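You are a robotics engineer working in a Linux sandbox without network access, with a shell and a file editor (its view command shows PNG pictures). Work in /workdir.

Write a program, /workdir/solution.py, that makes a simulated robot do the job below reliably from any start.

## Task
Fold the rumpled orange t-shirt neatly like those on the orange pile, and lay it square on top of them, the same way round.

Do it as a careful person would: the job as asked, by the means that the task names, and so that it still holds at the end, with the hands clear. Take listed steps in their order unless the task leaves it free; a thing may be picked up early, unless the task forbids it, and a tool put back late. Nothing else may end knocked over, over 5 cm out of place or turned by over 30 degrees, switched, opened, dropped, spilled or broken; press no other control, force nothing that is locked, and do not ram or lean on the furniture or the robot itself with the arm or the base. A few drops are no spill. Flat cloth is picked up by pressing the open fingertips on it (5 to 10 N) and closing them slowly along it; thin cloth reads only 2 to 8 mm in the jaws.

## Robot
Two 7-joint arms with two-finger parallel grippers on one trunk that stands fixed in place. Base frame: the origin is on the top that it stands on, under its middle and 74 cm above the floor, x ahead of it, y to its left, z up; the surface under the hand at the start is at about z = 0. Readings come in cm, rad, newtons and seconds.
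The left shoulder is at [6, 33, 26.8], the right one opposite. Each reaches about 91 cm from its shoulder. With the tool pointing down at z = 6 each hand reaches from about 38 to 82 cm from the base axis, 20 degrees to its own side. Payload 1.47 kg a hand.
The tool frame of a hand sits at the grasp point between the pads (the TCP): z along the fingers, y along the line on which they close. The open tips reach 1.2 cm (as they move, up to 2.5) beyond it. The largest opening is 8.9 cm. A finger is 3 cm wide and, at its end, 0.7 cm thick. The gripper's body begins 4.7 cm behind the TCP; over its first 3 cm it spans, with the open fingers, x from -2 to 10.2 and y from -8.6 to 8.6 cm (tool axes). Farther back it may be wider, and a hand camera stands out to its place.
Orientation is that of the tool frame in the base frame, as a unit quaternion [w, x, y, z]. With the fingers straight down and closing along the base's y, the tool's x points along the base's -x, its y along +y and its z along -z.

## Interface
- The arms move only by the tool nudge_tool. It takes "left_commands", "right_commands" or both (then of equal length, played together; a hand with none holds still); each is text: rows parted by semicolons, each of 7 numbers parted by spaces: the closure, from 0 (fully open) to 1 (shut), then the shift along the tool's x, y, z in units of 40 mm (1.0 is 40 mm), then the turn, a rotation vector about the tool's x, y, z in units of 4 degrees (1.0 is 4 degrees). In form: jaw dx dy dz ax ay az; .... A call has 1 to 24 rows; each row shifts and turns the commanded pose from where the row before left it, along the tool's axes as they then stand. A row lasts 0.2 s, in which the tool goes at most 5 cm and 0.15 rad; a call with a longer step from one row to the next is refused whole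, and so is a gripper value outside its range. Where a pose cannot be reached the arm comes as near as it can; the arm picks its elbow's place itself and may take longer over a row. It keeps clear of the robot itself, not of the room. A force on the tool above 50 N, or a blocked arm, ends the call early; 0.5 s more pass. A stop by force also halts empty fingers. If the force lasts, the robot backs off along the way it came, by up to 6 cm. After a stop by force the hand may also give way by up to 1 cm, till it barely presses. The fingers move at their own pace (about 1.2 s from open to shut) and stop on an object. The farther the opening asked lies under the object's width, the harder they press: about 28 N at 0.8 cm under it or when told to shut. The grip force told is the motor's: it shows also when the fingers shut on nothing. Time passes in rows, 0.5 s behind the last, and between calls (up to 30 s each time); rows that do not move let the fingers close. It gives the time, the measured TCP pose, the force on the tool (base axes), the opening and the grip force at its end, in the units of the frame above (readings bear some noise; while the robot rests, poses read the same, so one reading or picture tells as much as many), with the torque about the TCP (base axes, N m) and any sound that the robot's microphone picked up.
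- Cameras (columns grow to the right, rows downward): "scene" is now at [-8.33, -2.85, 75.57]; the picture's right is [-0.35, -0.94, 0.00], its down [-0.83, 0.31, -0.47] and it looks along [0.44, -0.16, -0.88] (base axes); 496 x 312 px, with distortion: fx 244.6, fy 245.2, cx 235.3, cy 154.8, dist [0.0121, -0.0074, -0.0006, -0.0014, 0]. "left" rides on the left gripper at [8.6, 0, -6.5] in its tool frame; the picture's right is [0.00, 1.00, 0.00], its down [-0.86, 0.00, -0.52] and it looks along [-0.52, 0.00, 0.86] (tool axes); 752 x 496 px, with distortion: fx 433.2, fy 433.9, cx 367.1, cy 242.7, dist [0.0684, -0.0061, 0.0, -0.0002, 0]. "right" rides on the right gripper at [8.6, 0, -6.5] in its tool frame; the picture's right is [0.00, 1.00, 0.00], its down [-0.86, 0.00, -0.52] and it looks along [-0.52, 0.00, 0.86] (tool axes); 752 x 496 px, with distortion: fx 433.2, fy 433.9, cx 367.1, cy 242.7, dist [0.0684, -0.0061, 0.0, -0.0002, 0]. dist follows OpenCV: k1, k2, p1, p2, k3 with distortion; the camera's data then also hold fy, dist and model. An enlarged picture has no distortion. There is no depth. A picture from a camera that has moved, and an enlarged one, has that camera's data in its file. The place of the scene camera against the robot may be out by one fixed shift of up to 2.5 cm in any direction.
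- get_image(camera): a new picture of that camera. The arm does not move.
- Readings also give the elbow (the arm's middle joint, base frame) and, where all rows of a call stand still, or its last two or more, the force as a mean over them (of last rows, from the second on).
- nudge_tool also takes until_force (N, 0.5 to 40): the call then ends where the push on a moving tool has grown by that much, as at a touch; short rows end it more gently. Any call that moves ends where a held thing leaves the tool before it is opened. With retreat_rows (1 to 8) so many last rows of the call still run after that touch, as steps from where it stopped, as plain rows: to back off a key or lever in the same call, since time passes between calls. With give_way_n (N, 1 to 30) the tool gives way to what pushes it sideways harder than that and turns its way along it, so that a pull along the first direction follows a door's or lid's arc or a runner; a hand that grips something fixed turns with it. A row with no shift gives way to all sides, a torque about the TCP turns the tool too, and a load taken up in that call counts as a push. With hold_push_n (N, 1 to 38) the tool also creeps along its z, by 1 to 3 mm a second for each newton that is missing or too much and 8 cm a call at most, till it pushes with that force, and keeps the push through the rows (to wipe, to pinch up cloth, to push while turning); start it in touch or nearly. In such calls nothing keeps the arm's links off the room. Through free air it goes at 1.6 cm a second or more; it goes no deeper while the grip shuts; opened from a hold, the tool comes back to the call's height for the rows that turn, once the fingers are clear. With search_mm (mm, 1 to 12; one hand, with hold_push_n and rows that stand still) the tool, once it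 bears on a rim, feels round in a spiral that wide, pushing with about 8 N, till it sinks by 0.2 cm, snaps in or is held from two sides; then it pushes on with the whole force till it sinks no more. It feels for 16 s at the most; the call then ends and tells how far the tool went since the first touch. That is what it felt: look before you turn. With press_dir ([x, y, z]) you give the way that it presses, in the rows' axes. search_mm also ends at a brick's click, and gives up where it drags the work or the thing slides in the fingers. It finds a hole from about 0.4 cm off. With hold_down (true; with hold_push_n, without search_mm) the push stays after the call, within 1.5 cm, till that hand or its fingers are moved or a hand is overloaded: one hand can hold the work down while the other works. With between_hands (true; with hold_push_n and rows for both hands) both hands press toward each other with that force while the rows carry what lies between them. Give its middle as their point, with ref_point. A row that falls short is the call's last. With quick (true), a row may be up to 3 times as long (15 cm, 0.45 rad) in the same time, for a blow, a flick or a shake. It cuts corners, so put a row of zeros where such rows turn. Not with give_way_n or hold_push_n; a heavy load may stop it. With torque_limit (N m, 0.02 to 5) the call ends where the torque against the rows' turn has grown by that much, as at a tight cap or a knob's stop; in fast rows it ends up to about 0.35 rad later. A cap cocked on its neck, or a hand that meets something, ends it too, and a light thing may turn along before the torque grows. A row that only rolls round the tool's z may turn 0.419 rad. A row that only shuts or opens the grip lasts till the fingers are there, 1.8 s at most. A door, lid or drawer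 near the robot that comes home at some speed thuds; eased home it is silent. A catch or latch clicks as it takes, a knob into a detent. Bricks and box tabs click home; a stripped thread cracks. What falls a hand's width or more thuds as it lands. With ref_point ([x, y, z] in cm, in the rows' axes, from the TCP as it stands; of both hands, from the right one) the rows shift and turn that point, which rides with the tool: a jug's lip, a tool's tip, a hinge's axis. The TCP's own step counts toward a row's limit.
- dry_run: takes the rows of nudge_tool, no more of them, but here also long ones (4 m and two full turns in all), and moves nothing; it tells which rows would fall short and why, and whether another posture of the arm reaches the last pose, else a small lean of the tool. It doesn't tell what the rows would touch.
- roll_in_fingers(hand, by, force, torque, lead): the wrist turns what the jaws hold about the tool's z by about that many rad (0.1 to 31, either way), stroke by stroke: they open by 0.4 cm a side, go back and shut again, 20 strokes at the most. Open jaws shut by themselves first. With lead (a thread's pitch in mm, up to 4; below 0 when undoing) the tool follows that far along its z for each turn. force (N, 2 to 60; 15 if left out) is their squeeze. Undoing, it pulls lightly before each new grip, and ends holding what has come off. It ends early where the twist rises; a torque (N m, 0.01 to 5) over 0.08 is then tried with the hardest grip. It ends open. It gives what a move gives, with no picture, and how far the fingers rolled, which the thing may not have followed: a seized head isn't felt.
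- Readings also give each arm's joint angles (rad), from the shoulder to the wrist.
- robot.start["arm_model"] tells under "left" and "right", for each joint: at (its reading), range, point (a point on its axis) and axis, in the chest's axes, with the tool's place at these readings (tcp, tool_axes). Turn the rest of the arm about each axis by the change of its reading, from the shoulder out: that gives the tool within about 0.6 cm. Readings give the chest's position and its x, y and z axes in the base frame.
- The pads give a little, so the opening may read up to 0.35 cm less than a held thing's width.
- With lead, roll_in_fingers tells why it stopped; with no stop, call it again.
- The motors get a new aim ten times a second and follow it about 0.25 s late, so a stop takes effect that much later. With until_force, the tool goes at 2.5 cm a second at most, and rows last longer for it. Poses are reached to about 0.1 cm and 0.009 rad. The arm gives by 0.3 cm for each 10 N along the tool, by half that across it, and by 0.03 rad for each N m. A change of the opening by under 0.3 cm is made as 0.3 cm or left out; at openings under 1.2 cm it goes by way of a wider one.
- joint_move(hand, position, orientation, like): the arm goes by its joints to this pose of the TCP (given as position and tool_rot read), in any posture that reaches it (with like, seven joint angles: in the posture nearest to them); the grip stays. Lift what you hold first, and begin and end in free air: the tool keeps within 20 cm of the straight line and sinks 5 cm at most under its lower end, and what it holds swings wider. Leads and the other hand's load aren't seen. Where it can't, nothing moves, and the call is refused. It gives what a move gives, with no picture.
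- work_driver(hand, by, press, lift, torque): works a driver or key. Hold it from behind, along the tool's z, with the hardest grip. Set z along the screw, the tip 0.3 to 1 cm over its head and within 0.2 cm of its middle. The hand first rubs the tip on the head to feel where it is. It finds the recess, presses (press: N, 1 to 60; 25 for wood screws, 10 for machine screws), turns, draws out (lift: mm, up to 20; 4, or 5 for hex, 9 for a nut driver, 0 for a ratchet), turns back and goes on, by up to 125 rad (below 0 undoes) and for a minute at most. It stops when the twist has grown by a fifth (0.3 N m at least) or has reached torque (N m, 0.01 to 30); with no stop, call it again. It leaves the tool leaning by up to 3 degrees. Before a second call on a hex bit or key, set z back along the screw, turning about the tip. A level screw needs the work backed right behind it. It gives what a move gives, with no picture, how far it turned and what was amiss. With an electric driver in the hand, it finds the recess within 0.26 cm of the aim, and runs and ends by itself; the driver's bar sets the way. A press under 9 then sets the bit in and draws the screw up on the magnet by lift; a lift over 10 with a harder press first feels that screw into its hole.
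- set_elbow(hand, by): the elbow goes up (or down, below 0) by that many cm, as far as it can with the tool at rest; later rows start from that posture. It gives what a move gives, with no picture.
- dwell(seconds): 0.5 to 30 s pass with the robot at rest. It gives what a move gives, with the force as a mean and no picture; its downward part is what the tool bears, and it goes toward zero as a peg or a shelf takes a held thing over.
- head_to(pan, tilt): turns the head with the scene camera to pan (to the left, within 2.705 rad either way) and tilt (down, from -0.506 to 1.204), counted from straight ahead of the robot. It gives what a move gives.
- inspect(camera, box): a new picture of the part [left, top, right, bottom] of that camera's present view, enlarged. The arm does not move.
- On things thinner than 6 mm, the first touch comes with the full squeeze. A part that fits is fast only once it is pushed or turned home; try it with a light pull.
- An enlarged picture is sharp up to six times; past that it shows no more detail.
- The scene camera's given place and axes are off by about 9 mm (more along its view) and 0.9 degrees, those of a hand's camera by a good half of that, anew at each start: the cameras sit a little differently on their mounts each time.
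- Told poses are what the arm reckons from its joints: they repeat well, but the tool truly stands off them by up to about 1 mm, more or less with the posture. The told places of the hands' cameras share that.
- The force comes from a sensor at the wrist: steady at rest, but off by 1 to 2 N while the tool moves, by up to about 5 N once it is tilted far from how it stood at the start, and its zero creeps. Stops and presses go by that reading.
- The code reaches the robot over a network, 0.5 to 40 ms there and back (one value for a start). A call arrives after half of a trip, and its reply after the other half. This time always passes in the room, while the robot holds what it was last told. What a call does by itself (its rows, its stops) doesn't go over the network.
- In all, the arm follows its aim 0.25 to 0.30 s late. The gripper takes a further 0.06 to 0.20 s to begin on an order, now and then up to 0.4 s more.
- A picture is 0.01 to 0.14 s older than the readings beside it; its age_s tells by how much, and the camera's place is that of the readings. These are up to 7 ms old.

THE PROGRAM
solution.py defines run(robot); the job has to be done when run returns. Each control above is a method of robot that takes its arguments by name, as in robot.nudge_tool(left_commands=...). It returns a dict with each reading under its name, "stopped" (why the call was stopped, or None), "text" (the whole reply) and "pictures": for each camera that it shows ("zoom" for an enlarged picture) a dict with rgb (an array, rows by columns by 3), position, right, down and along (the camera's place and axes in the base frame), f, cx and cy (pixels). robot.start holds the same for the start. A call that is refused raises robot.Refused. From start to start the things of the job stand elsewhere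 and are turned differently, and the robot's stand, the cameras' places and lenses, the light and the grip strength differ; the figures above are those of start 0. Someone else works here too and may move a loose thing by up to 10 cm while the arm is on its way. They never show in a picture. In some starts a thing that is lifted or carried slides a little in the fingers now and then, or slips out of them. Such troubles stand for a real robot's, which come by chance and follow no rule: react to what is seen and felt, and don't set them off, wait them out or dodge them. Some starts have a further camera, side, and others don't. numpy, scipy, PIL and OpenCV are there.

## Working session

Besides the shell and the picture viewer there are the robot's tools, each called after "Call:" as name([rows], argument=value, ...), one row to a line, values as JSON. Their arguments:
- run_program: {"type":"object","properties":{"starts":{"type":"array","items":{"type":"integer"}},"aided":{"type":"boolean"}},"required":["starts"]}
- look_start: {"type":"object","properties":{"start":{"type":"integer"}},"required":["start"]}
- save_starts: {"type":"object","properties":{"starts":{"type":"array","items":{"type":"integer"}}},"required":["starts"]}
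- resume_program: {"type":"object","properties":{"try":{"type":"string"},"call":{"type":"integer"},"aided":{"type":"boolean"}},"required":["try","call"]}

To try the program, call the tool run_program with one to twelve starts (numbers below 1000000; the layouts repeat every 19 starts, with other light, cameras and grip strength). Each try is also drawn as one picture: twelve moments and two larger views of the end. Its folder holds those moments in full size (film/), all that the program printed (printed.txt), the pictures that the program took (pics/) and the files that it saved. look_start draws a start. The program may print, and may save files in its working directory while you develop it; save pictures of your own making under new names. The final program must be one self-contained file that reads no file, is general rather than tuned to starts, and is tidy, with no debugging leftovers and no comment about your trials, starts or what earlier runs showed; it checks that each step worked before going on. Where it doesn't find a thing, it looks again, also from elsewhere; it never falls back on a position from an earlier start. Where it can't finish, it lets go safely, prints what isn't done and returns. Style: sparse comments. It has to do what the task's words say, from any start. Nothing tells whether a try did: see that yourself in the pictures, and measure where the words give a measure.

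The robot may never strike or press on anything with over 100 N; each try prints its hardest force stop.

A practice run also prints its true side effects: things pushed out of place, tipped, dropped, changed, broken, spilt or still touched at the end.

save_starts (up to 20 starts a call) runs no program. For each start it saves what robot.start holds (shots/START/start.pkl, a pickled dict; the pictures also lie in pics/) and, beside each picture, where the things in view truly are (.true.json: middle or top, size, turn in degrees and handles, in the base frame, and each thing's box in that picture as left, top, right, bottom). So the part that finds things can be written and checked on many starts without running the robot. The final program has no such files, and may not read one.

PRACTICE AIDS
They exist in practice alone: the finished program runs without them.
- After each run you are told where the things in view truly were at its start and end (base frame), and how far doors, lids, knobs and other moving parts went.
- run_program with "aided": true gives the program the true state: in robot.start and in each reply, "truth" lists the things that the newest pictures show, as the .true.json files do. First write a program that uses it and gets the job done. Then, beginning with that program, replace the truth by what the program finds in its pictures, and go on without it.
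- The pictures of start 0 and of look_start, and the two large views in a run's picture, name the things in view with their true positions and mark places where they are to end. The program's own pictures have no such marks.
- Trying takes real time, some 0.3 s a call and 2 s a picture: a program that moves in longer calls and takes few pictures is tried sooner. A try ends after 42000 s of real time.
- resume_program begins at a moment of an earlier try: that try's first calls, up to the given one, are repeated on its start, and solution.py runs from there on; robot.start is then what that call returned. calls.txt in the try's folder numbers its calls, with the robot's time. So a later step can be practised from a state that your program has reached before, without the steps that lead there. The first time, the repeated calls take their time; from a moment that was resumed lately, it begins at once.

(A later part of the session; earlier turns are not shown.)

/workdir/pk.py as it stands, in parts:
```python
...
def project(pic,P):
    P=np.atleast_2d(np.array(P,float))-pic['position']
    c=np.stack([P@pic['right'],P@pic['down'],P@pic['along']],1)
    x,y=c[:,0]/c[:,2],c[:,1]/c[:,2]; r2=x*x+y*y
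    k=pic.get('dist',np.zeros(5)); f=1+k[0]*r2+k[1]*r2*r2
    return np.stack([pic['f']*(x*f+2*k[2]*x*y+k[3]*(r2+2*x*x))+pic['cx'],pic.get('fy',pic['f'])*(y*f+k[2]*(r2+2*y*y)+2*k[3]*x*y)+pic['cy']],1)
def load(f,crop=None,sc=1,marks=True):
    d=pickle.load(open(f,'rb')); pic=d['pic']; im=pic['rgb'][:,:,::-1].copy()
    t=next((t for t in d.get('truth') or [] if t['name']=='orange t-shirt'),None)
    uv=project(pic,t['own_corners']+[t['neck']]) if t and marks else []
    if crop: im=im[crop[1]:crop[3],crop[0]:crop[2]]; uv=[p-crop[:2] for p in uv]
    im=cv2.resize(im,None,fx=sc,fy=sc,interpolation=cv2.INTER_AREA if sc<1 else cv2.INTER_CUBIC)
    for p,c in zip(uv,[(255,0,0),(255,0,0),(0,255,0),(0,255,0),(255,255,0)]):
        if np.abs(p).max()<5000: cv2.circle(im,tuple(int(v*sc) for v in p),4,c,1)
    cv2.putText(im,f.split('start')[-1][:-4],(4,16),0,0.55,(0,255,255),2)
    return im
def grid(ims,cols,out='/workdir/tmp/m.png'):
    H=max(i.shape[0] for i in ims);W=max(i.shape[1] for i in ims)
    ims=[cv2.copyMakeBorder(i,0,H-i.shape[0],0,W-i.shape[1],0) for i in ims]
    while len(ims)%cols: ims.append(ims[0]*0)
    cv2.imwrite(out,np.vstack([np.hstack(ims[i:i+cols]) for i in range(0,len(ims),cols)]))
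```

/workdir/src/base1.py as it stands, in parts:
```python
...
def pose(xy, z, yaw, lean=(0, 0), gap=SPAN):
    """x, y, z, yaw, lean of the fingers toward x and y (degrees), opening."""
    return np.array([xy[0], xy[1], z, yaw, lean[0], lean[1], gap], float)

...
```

View /workdir/tmp/m.png

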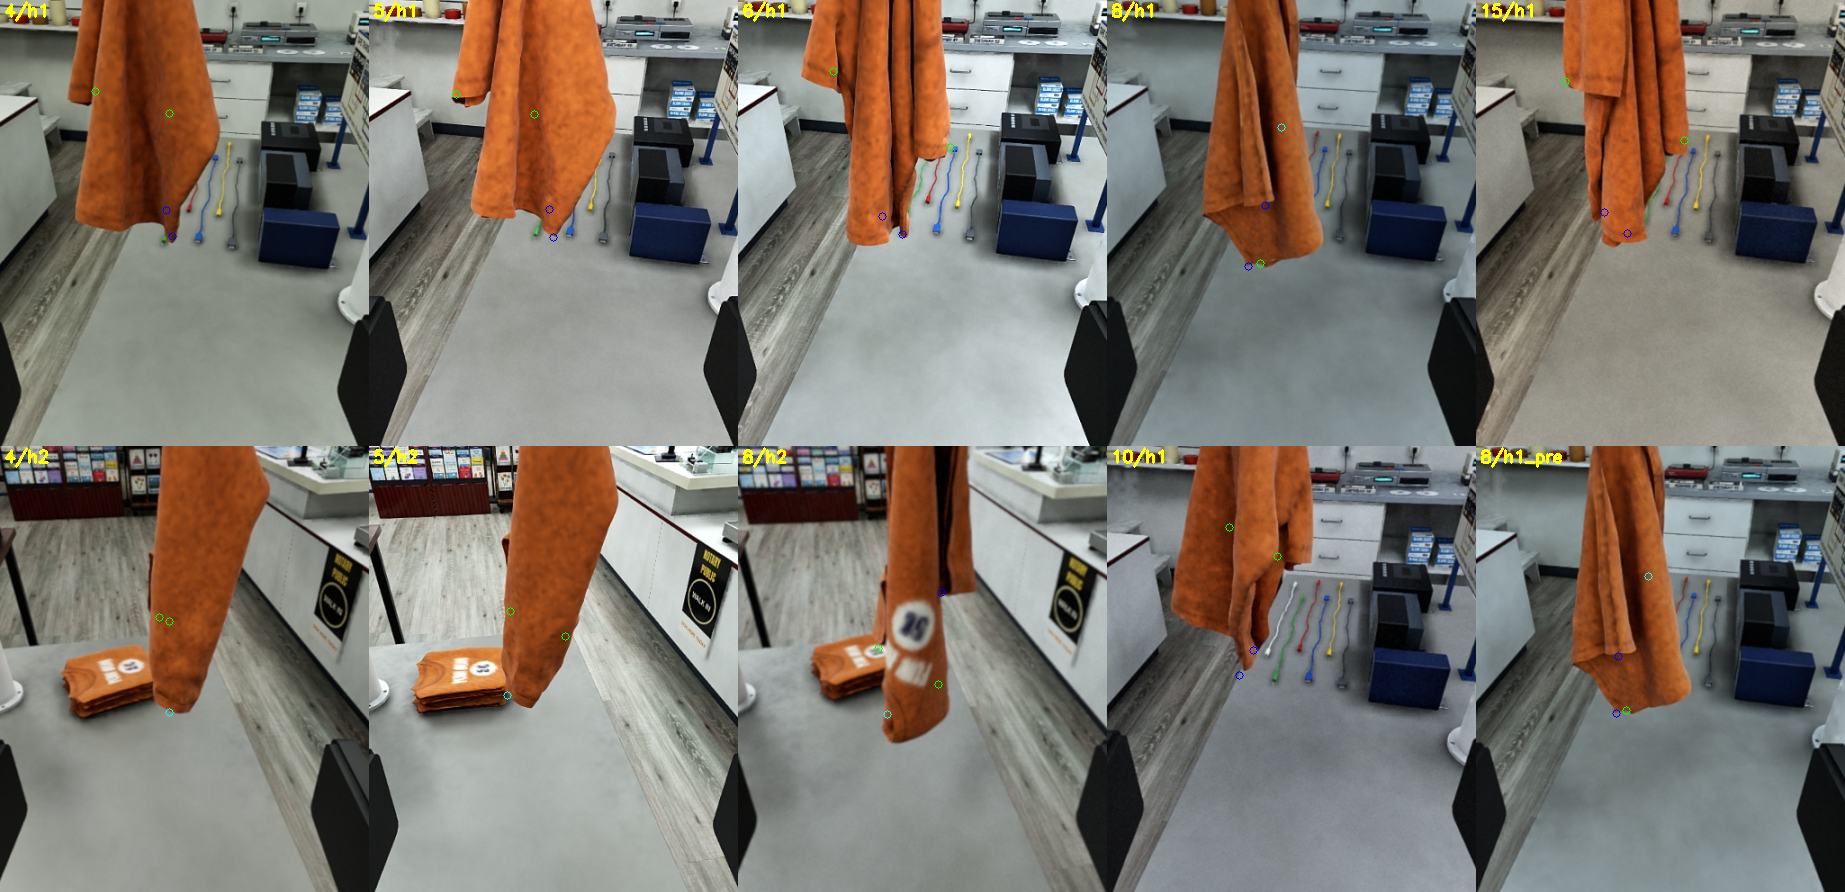

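View /workdir/tmp/m2.png

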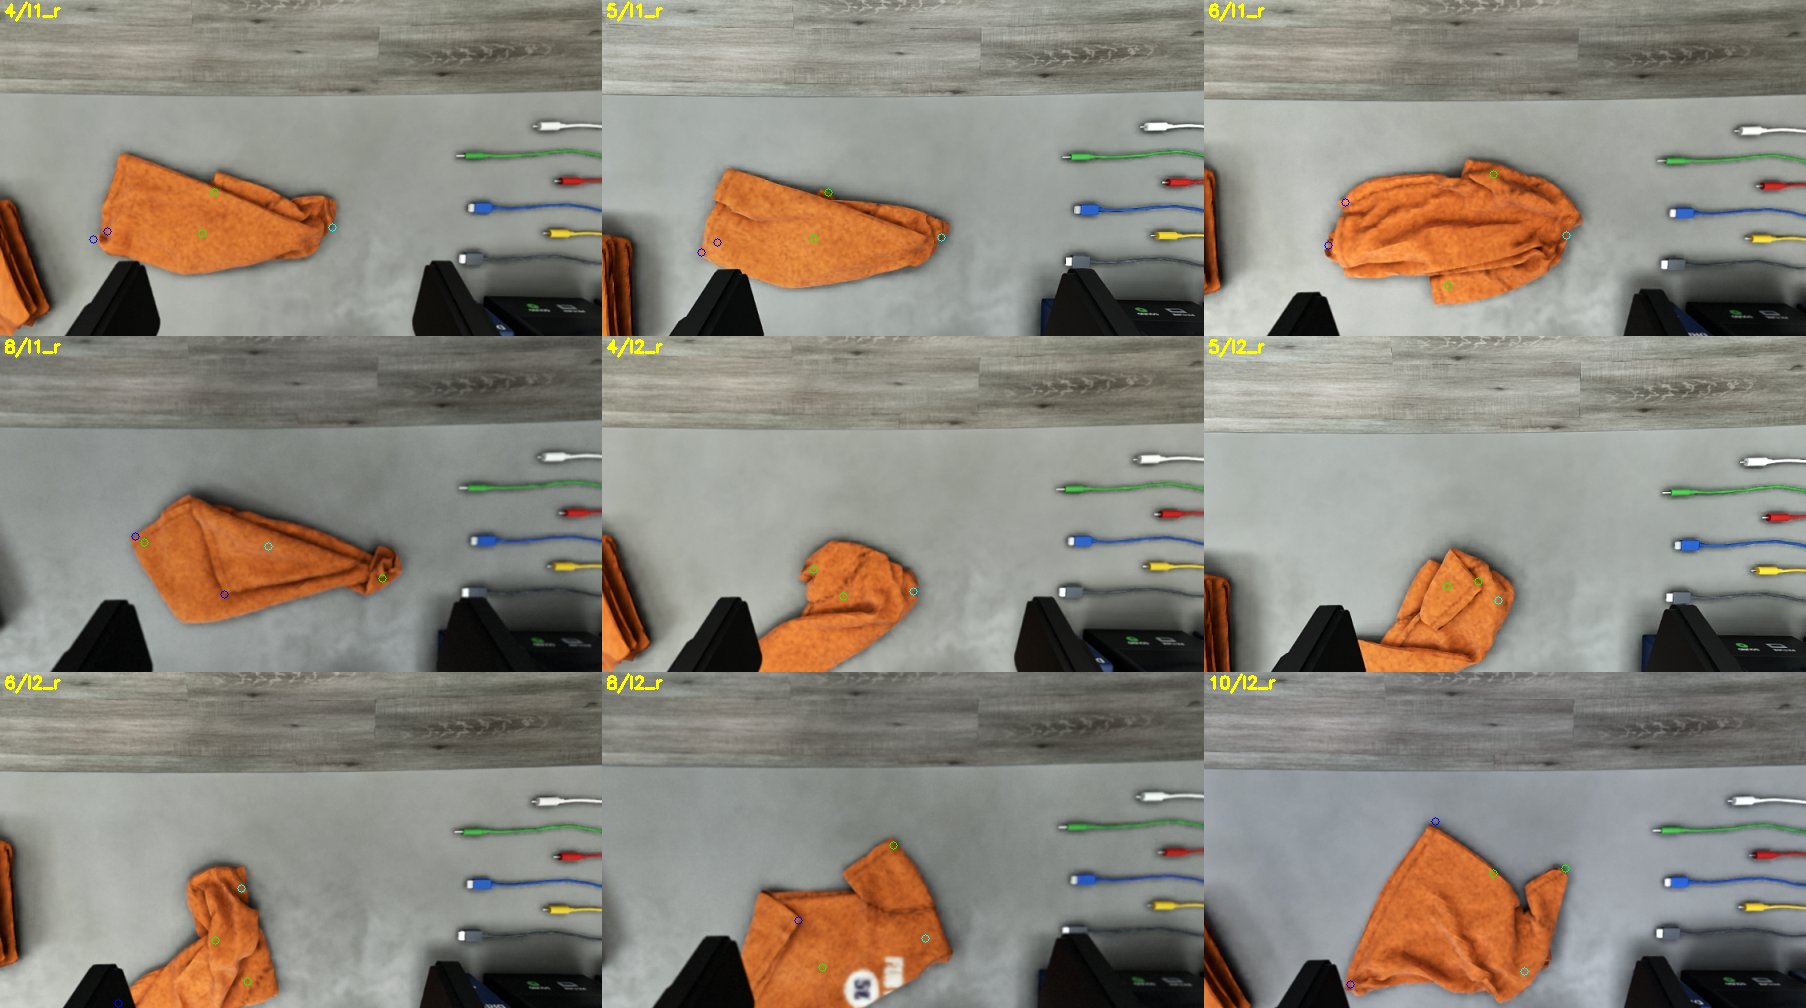

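```bash
cd /workdir
cat >> pk.py <<'EOF'
def ortho(pic,x0=0,x1=70,y0=-60,y1=45,k=8,z=0.3):
    X,Y=np.meshgrid(np.arange(x1,x0,-1/k),np.arange(y1,y0,-1/k),indexing='ij')
    uv=project(pic,np.stack([X.ravel(),Y.ravel(),np.full(X.size,z)],1)).reshape(*X.shape,2).astype(np.float32)
    im=cv2.remap(pic['rgb'][:,:,::-1].copy(),uv[...,0],uv[...,1],cv2.INTER_CUBIC)
    return im
def ortho_file(f,x0=0,x1=70,y0=-60,y1=45,k=8,z=0.3,ticks=True):
    d=pickle.load(open(f,'rb')); im=ortho(d['pic'],x0,x1,y0,y1,k,z)
    px=lambda p:(int((y1-p[1])*k),int((x1-p[0])*k))
    if ticks:
        for x in range(-20,80,10):
            for y in range(-70,60,10): cv2.drawMarker(im,px((x,y)),(255,255,255),cv2.MARKER_CROSS,5,1)
    t=next((t for t in d.get('truth') or [] if t['name']=='orange t-shirt'),None)
    if t:
        for p,c in zip(t['own_corners']+[t['neck']],[(255,0,0),(255,0,0),(0,255,0),(0,255,0),(255,255,0)]): cv2.circle(im,px(p),4,c,1)
    cv2.putText(im,f.split('start')[-1][:-4],(4,16),0,0.55,(0,255,255),2)
    return im
EOF
python3 - <<'EOF'
from pk import *
R='runs/007_start'
grid([ortho_file(f'{R}{s}/{n}.pkl',5,60,-40,20,10) for s,n in [(8,'l2_l'),(10,'l2_r'),(6,'l1_r')]],3)
grid([cv2.resize(cv2.imread('runs/007_start10/film/'+sorted(os.listdir('runs/007_start10/film'))[5]),None,fx=1,fy=1),cv2.imread('runs/004_start0/pics/024_left.png')],2,'tmp/m2.png')
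for s in (5,6,10,15):
    d=pickle.load(open(f'{R}{s}/h2.pkl','rb'))['state']; print(d['right_joint angles'],d['right_elbow'],d['right_position'])
EOF
```

```text
[0.805, -0.948, -1.115, 2.018, 0.667, 1.543, -1.492] [-6.19, -52.38, 45.8] [38.26, -39.9, 51.97]
[1.025, -0.836, -0.696, 1.977, -0.096, 1.278, -0.209] [-1.0, -50.99, 49.41] [44.12, -28.31, 49.66]
[0.915, -1.052, -0.581, 2.257, -0.332, 1.07, -0.906] [-5.89, -53.2, 45.08] [42.53, -29.75, 47.6]
[0.888, -0.998, -0.511, 2.283, -0.424, 1.038, 0.171] [-6.02, -51.79, 46.5] [43.15, -28.4, 47.03]
```

View /workdir/tmp/m.png

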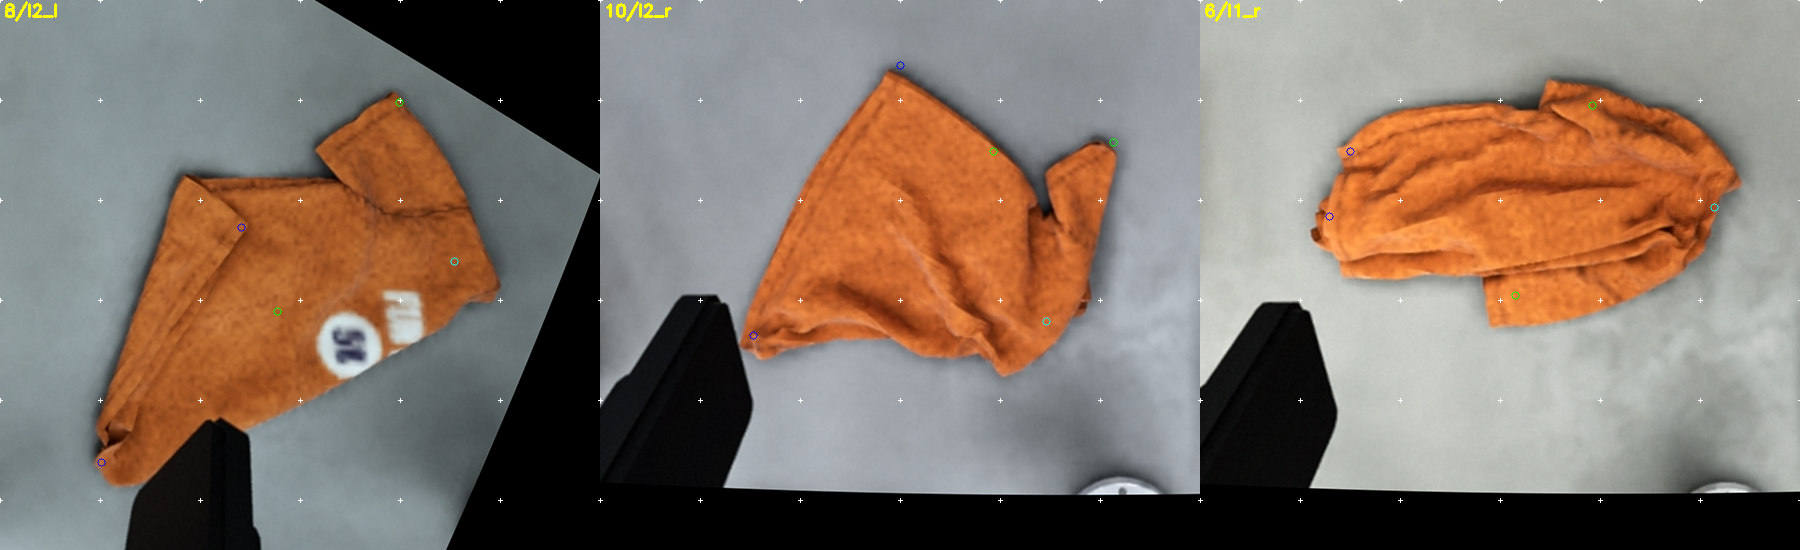

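View /workdir/tmp/m2.png

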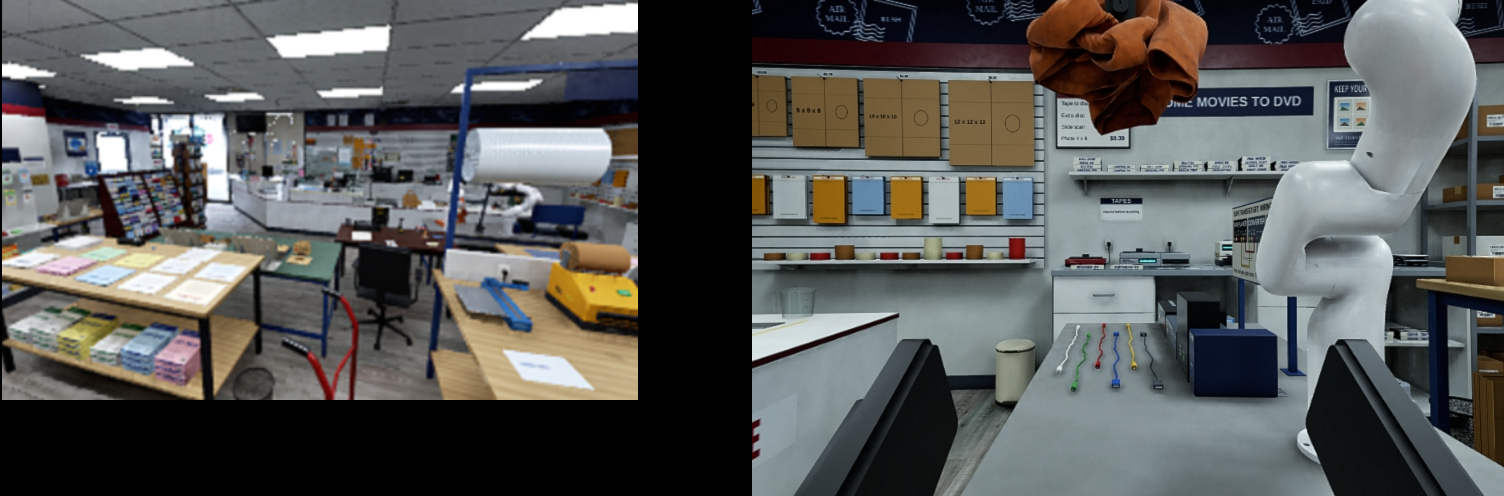

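```bash
cd /workdir; ls -la . src tmp 2>/dev/null | head -100
```

```text
.:
total 68
drwxr-xr-x  8 agent agent  4096 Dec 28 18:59 .
drwxr-xr-x 22 root  root   4096 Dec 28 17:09 ..
-rw-r--r--  1 agent agent  3120 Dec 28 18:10 kin.py
-rw-r--r--  1 agent agent  2423 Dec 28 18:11 mock0.py
-rw-r--r--  1 agent agent   639 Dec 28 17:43 mont.py
drwxr-xr-x  2 agent agent  4096 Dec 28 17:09 pics
-rw-r--r--  1 agent agent  2434 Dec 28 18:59 pk.py
drwxr-xr-x 21 agent agent  4096 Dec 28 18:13 runs
drwxr-xr-x 21 agent agent  4096 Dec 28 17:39 shots
-rw-r--r--  1 agent agent 13268 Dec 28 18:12 solution.py
drwxr-xr-x  2 agent agent  4096 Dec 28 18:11 src
drwxr-xr-x  3 agent agent  4096 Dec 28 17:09 start0
drwxr-xr-x  2 agent agent  4096 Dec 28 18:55 tmp

src:
total 48
drwxr-xr-x 2 agent agent 4096 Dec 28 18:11 .
drwxr-xr-x 8 agent agent 4096 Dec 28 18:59 ..
-rw-r--r-- 1 agent agent 4181 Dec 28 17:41 base0.py
-rw-r--r-- 1 agent agent 6130 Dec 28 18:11 base1.py
-rw-r--r-- 1 agent agent  814 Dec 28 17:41 e1.py
-rw-r--r-- 1 agent agent 1629 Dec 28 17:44 e2.py
-rw-r--r-- 1 agent agent  573 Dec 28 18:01 e3.py
-rw-r--r-- 1 agent agent  941 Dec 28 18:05 e4.py
-rw-r--r-- 1 agent agent 7138 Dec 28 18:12 e5.py

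tmp:
total 30376
drwxr-xr-x 2 agent agent    4096 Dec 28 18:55 .
drwxr-xr-x 8 agent agent    4096 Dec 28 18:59 ..
-rw-r--r-- 1 agent agent 1126944 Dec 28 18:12 a1_pre.pkl
-rw-r--r-- 1 agent agent 1126944 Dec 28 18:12 a1_shut.pkl
-rw-r--r-- 1 agent agent 1126944 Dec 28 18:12 a2_pre.pkl
-rw-r--r-- 1 agent agent 1126944 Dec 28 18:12 a2_shut.pkl
-rw-r--r-- 1 agent agent 5450468 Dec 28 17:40 all.png
-rw-r--r-- 1 agent agent 3436018 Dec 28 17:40 all_left.png
-rw-r--r-- 1 agent agent 3354043 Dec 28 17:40 all_right.png
-rw-r--r-- 1 agent agent 1126929 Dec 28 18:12 g1.pkl
-rw-r--r-- 1 agent agent 1126944 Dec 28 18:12 h1.pkl
-rw-r--r-- 1 agent agent 1126944 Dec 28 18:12 h1_pre.pkl
-rw-r--r-- 1 agent agent 1126944 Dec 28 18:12 h2.pkl
-rw-r--r-- 1 agent agent 1126312 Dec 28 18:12 h2_pre.pkl
-rw-r--r-- 1 agent agent 1126081 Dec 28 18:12 l1_l.pkl
-rw-r--r-- 1 agent agent 1126081 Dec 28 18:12 l1_r.pkl
-rw-r--r-- 1 agent agent 1126944 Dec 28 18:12 l2_held_left.pkl
-rw-r--r-- 1 agent agent 1126944 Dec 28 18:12 l2_held_right.pkl
-rw-r--r-- 1 agent agent 1126833 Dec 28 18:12 l2_l.pkl
-rw-r--r-- 1 agent agent 1126833 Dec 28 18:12 l2_r.pkl
-rw-r--r-- 1 agent agent  980811 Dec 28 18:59 m.png
-rw-r--r-- 1 agent agent  917888 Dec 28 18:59 m2.png
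-rw-r--r-- 1 agent agent     746 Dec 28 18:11 t.py
```

```bash
cd /workdir; cat src/base1.py; cat src/e5.py
```

```text
import time, pickle
import numpy as np
import cv2
from scipy.spatial.transform import Rotation as Rot

HANDS = ("left", "right")
BASE = {"left": np.array([6.0, 33.0]), "right": np.array([6.0, -33.0])}
DOWN = np.diag([-1.0, 1.0, -1.0])
SPAN = 8.88
T0 = time.time()
np.set_printoptions(precision=1, suppress=True, linewidth=200)

def unit(v):
    v = np.asarray(v, float)
    return v / (np.linalg.norm(v) + 1e-9)

def heading(v):
    return float(np.degrees(np.arctan2(v[1], v[0])))

def way(deg):
    return np.array([np.cos(np.radians(deg)), np.sin(np.radians(deg))])

def pose(xy, z, yaw, lean=(0, 0), gap=SPAN):
    """x, y, z, yaw, lean of the fingers toward x and y (degrees), opening."""
    return np.array([xy[0], xy[1], z, yaw, lean[0], lean[1], gap], float)

def axes(p):
    return (Rot.from_rotvec([p[5], -p[4], 0], degrees=True) * Rot.from_euler("z", p[3], degrees=True)).as_matrix() @ DOWN

def change(p, xy=None, z=None, yaw=None, lean=None, gap=None):
    p = p.copy()
    for part, v in ((slice(0, 2), xy), (2, z), (3, yaw), (slice(4, 6), lean), (6, gap)):
        if v is not None:
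            p[part] = v
    return p

def yaw_for(h, xy, close_dir, prefer=None):
    """yaw at which the fingers close along close_dir, with the last joint near its middle"""
    mid = heading(np.asarray(xy) - BASE[h]) + 180 if prefer is None else prefer
    y = heading(close_dir) + 90
    return mid + (y - mid + 90) % 180 - 90

class Bot:
    def __init__(self, robot):
        self.r = robot
        self.s = dict(robot.start)
        self.aim = {}
        for h in HANDS:
            w = self.width(h)
            self.aim[h] = self.measured(h, SPAN if w > 8 else 0 if w < 2.2 else w)
    def take(self, out):
        self.s.update(out)
        return out
    def pos(self, h): return np.array(self.s[h + "_position"], float)
    def rot(self, h):
        q = self.s[h + "_tool_rot"]
        return Rot.from_quat([q[1], q[2], q[3], q[0]]).as_matrix()
    def force(self, h): return np.array(self.s[h + "_wrist_force"], float)
    def width(self, h): return self.s[h + "_gripper_width"]
    def measured(self, h, gap, near=None):
        p, R = self.pos(h), self.rot(h)
        lean = unit(R[:2, 2]) * np.degrees(np.arccos(np.clip(-R[2, 2], -1, 1)))
        S = Rot.from_rotvec([lean[1], -lean[0], 0], degrees=True).as_matrix().T @ R
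        yaw = heading(-S[:2, 0])
        if near is None:
            near = heading(p[:2] - BASE[h]) + 180 + np.degrees(self.s[h + "_joint angles"][6]) * (1 if h == "left" else -1)
        return pose(p, p[2], near + (yaw - near + 180) % 360 - 180, lean, gap)
    def rows(self, h, poses):
        p, R = self.pos(h), self.rot(h)
        out = []
        for q in poses:
            S = axes(q)
            d = R.T @ (q[:3] - p) / 4.0
            a = Rot.from_matrix(R.T @ S).as_rotvec(degrees=True) / 4.0
            out.append(" ".join("%.4f" % v for v in (np.clip(1 - q[6] / SPAN, 0, 1), *d, *a)))
            p, R = q[:3], S
        return "; ".join(out)
    def play(self, paths, **kw):
        n = max(len(v) for v in paths.values())
        paths = {h: list(v) + [v[-1]] * (n - len(v)) for h, v in paths.items()}
        size = -(-n // -(-n // 24))
        for i in range(0, n, size):
            part = {h: v[i:i + size] for h, v in paths.items()}
            out = self.take(self.r.nudge_tool(**{h + "_commands": self.rows(h, v) for h, v in part.items()}, **kw))
            short = False
            for h, v in part.items():
                self.aim[h] = self.measured(h, v[-1][6], v[-1][3])
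                miss = np.linalg.norm(self.pos(h) - v[-1][:3]); turn = Rot.from_matrix(self.rot(h).T @ axes(v[-1])).magnitude()
                if (miss > 1 or turn > 0.1) and not out["stopped"] and "hold_push_n" not in kw:
                    print("  short:", h, v[-1], self.aim[h], [l for l in out["text"].split("\n") if "short" in l]); short = True
            if out["stopped"]:
                if "as much as was asked" not in out["stopped"]: print("  stopped:", out["stopped"])
                break
            if short and i + size < n:
                return self.play(self.plan({h: v[i + size:] for h, v in paths.items()}), **kw)
        return out
    def plan(self, goals, step=4.6, turn=0.138):
        cur = {h: self.aim[h] for h in goals}
        paths = {h: [] for h in goals}
        for i in range(max(len(v) for v in goals.values())):
            nxt = {h: v[min(i, len(v) - 1)] for h, v in goals.items()}
            n = 1
            for h in goals:
                d = nxt[h] - cur[h]
                ang = max(Rot.from_matrix(axes(cur[h] + d * t).T @ axes(cur[h] + d * (t + 0.01))).magnitude() * 100 for t in (0, 0.5, 0.99))
                n = max(n, int(np.ceil(np.linalg.norm(d[:3]) / step)), int(np.ceil(ang / turn)))
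            for h in goals:
                paths[h] += [cur[h] + (nxt[h] - cur[h]) * k / n for k in range(1, n + 1)]
            cur = nxt
        return paths
    def go(self, step=4.6, quick=False, kw={}, **goals):
        goals = {h: (v if isinstance(v, list) else [v]) for h, v in goals.items()}
        if quick:
            return self.play(self.plan(goals, step if step > 4.6 else 10, 0.36), quick=True, **kw)
        return self.play(self.plan(goals, step), **kw)
    def look(self, h, name=None):
        out = self.take(self.r.get_image(camera=h))
        pic = out["pictures"][h]
        if name:
            pickle.dump({"pic": pic, "truth": out.get("truth"), "state": {k: v for k, v in self.s.items() if k not in ("pictures", "truth")}}, open(f"{name}.pkl", "wb"))
        return pic
    def shirt(self):
        return next((t for t in self.s.get("truth") or [] if t["name"] == "orange t-shirt"), None)
    def show(self, tag=""):
        s = self.s
        print(tag, "t=%.1f" % s["t"], "real=%.0f" % (time.time() - T0), *[f"{h[0]}: {self.aim[h][:6]} F{s[h+'_wrist_force']} w{s[h+'_gripper_width']}" for h in HANDS], sep="  ", flush=True)
        t = self.shirt()
        if t: print("     hem", t["own_corners"][:2], "sleeves", t["own_corners"][2:], "neck", t["neck"], "open", t["lies_open"], "top", t["top_z"], flush=True)
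def tipz(gap):
    return float(np.interp(gap, [0, 2.7, 4.5, 6.5, 8.88], [2.43, 2.5, 2.36, 2.0, 1.22]))

def pinch(b, spots, mode):
    """spots: hand -> pose with opening; comes down from above and shuts"""
    b.go(quick=True, **{h: [change(p, z=max(14, min(b.aim[h][2], 20))), change(p, z=7), change(p, z=7)] for h, p in spots.items()})
    if mode == "push":
        b.go(**{h: change(p, z=tipz(p[6]) + 1.0) for h, p in spots.items()}, step=1.6)
        b.play({h: [change(b.aim[h], gap=g) for g in [p[6]] * 3 + list(np.linspace(p[6], 0, 6)[1:]) + [0]] for h, p in spots.items()}, hold_push_n=7)
    else:
        paths = {}
        for h, p in spots.items():
            paths[h] = [change(p, z=z) for z in (5, 3.6, tipz(p[6]) + 0.5, tipz(p[6]) + 0.15)]
            paths[h] += [change(p, z=tipz(g) + 0.05, gap=g) for g in np.linspace(p[6], 0, 6)[1:]] + [change(p, z=2.5, gap=0)]
        b.play(paths)
    b.show("pinched " + mode)

def park(b, **kw):
    b.go(quick=True, left=pose([42, 22], 48, 170, (15, -10)), right=pose([48, -22], 48, 180, (25, 0)), **kw)

def above(b, tag):
    goals = {"left": pose([45, 14], 46, 150, (18, -14)), "right": pose([48, -20], 48, 180, (24, 0))}
    b.go(quick=True, **{h: [change(b.aim[h], z=max(b.aim[h][2], 14)), g, g] for h, g in goals.items()})
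    b.look("right", tag + "_r"); b.look("left", tag + "_l")
    b.show(tag)

def watch(h):
    return pose([36, 24], 52, 100, (15, -85)) if h == "left" else pose([38, -40], 52, 260, (15, 85))

def hang(b, h, tag, shake=False, z=66):
    o = "left" if h == "right" else "right"
    xy = [44, -16] if h == "right" else [44, 2]
    lean = unit(np.array(xy) - BASE[h]) * 45
    top = pose(xy, z, b.aim[h][3], lean, 0)
    b.go(quick=True, step=7, **{h: [change(b.aim[h], z=20), top, top], o: [b.aim[o], watch(o), watch(o)]})
    if shake:
        b.look(o, tag + "_pre")
        b.play({h: [change(top, z=z + d) for d in (-12, -12, 0, 0, -12, -12, 0, 0, 0)]}, quick=True)
    b.look(o, tag)
    b.show(tag)

def lay(b, h, tag, length, clear=True):
    o = "left" if h == "right" else "right"
    a = b.aim[h]
    if h == "right":
        p0, p1, lean = [40, 10], [40, max(10 - length, -38)], a[4:6]
    else:
        p0, p1, lean = [49, -24], [14, 9], (40, -50)
    start = pose(p0, min(length - 1, a[2], 54), a[3], lean, 0)
    end = pose(p1, 3.2, a[3], (0, 0), 0)
    away = pose([35, 42], 45, 150, (20, 0)) if o == "left" else pose([30, -62], 45, 180, (10, -20))
    b.go(quick=True, step=7, **{h: [start, start], o: [away, away]})
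    b.go(**{h: [end, change(end, gap=2), change(end, gap=4), change(end, gap=5), change(end, gap=5, z=7)]})
    above(b, tag)

def corner_pose(h, c, out, gap, across, depth):
    xy = np.array(c[:2]) - out * depth
    return pose(xy, 0, yaw_for(h, xy, np.array([-out[1], out[0]]) if across else out), gap=gap)

def two_lay(b, tag, width, length=42):
    near = "left" if b.aim["left"][0] < b.aim["right"][0] else "right"
    mid = np.array([44.0, -8.0])
    spot = {"left": mid + [0, width / 2], "right": mid - [0, width / 2]}
    up = {h: pose(spot[h], length + 10, b.aim[h][3], (20, 0), 0) for h in HANDS}
    b.go(quick=True, step=7, **{h: [change(b.aim[h], z=16), up[h], up[h]] for h in HANDS})
    for h in HANDS: b.look(h, tag + "_held_" + h)
    if "scene" in b.s["pictures"]: pass
    b.show(tag + " held")
    first = {h: change(up[h], xy=spot[h] + [22, 0], z=30, lean=(30, 0)) for h in HANDS}
    second = {h: change(up[h], xy=spot[h] + [21, 0], z=10, lean=(20, 0)) for h in HANDS}
    end = {h: change(up[h], xy=spot[h] + [-17, 0], z=3.2, lean=(0, 0)) for h in HANDS}
    b.go(**{h: [change(first[h], z=length + 8), first[h], second[h]] for h in HANDS}, quick=True, step=7)
    b.show(tag + " over edge")
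    b.go(**{h: [change(end[h], z=5), end[h], change(end[h], gap=2), change(end[h], gap=4), change(end[h], gap=5), change(end[h], gap=5, z=7)] for h in HANDS})
    above(b, tag)

def hems(b, mode, across):
    t = b.shirt()
    c = np.array(t["centre"][:2])
    A, B = sorted((np.array(p) for p in t["own_corners"][:2]), key=lambda p: -p[1])
    if A[1] - B[1] < 6 and False: pass
    spots = {"left": corner_pose("left", A, unit(A[:2] - c), 4.5, across, 1.5 if across else 1.0),
             "right": corner_pose("right", B, unit(B[:2] - c), 4.5, across, 1.5 if across else 1.0)}
    return spots, np.linalg.norm(A[:2] - B[:2])

def air_grab(b, h, c, tag):
    """h takes the hanging point c while the other hand holds"""
    c = np.array(c)
    d = unit(c[:2] - BASE[h])
    yaw = heading(d) + 180
    p = pose(c[:2], c[2] + 1.5, yaw, d * 65, 7)
    z = axes(p)[:, 2]
    p[:3] -= z * 0.5
    pre = p.copy(); pre[:3] -= z * 10
    b.go(quick=True, **{h: [pre, pre]})
    b.look(h, tag + "_pre")
    b.go(**{h: [p] + [change(p, gap=g) for g in (5.5, 4, 2.5, 1, 0, 0)]}, step=3)
    b.look(h, tag + "_shut")
    b.show(tag)

def run(robot):
    b = Bot(robot)
    t = b.shirt()
    key = tuple(t["centre"][:2])
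    V = {(31.0, 2.2): 0, (33.4, -6.4): 1, (41.5, -6.3): 2, (34.1, -6.3): 3, (32.9, 2.6): 4, (34.6, 3.3): 5}[key]
    print("variant", V)
    c = np.array(t["centre"][:2])
    mode = "push" if V % 2 == 0 else "pos"
    across = V in (0, 1, 4)
    first = np.array(t["neck"]) if V != 3 else np.array(t["corners"][2])
    p = corner_pose("right", first, unit(first[:2] - c), 4.5, across, 1.5 if across else 0.5)
    b.go(quick=True, left=[pose([36, 30], 45, 100, (10, -40))] * 2, right=[change(p, z=22)] * 2)
    pinch(b, {"right": p}, mode if V != 3 else "push")
    b.look("right", "g1")
    hang(b, "right", "h1", shake=V in (1, 3, 5))
    t = b.shirt()
    low = min(t["own_corners"], key=lambda p: p[2])
    length = b.aim["right"][2] - low[2]
    print("length", length)
    if V < 4:
        lay(b, "right", "l1", length)
        t = b.shirt(); c = np.array(t["centre"][:2])
        far = max((np.array(p) for p in t["own_corners"]), key=lambda p: p[1])
        pinch(b, {"left": corner_pose("left", far, unit(far[:2] - c), 4.5, across, 1.5 if across else 0.5)}, mode)
        hang(b, "left", "h2", shake=V in (1, 3), z=68)
        t = b.shirt()
        length = b.aim["left"][2] - min(p[2] for p in t["own_corners"])
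        print("length", length)
        lay(b, "left", "l2", length)
    else:
        air_grab(b, "left", low, "a1")
        r = b.aim["right"]
        mid = {"left": pose([44, 12], 42, b.aim["left"][3], (30, -35), 0), "right": pose([44, -26], 46, r[3], (40, 10), 0)}
        b.go(quick=True, step=7, **{h: [mid[h]] for h in HANDS})
        b.go(right=[change(mid["right"], gap=g) for g in (2, 4, 6)], left=[mid["left"]] * 3)
        hang(b, "left", "h2", z=70)
        t = b.shirt()
        other = min(t["own_corners"][:2], key=lambda p: p[2])
        print("hem width", np.linalg.norm(np.subtract(*t["own_corners"][:2])))
        width = np.linalg.norm(np.subtract(*t["own_corners"][:2]))
        air_grab(b, "right", other, "a2")
        mid = np.array([44.0, -8.0])
        b.go(quick=True, step=7, **{h: [pose(mid + [0, s * (width / 2 - 1.5)], 52, b.aim[h][3], (35, -s * 15), 0)] for h, s in (("left", 1), ("right", -1))})
        two_lay(b, "l2", width - 2.5)
```

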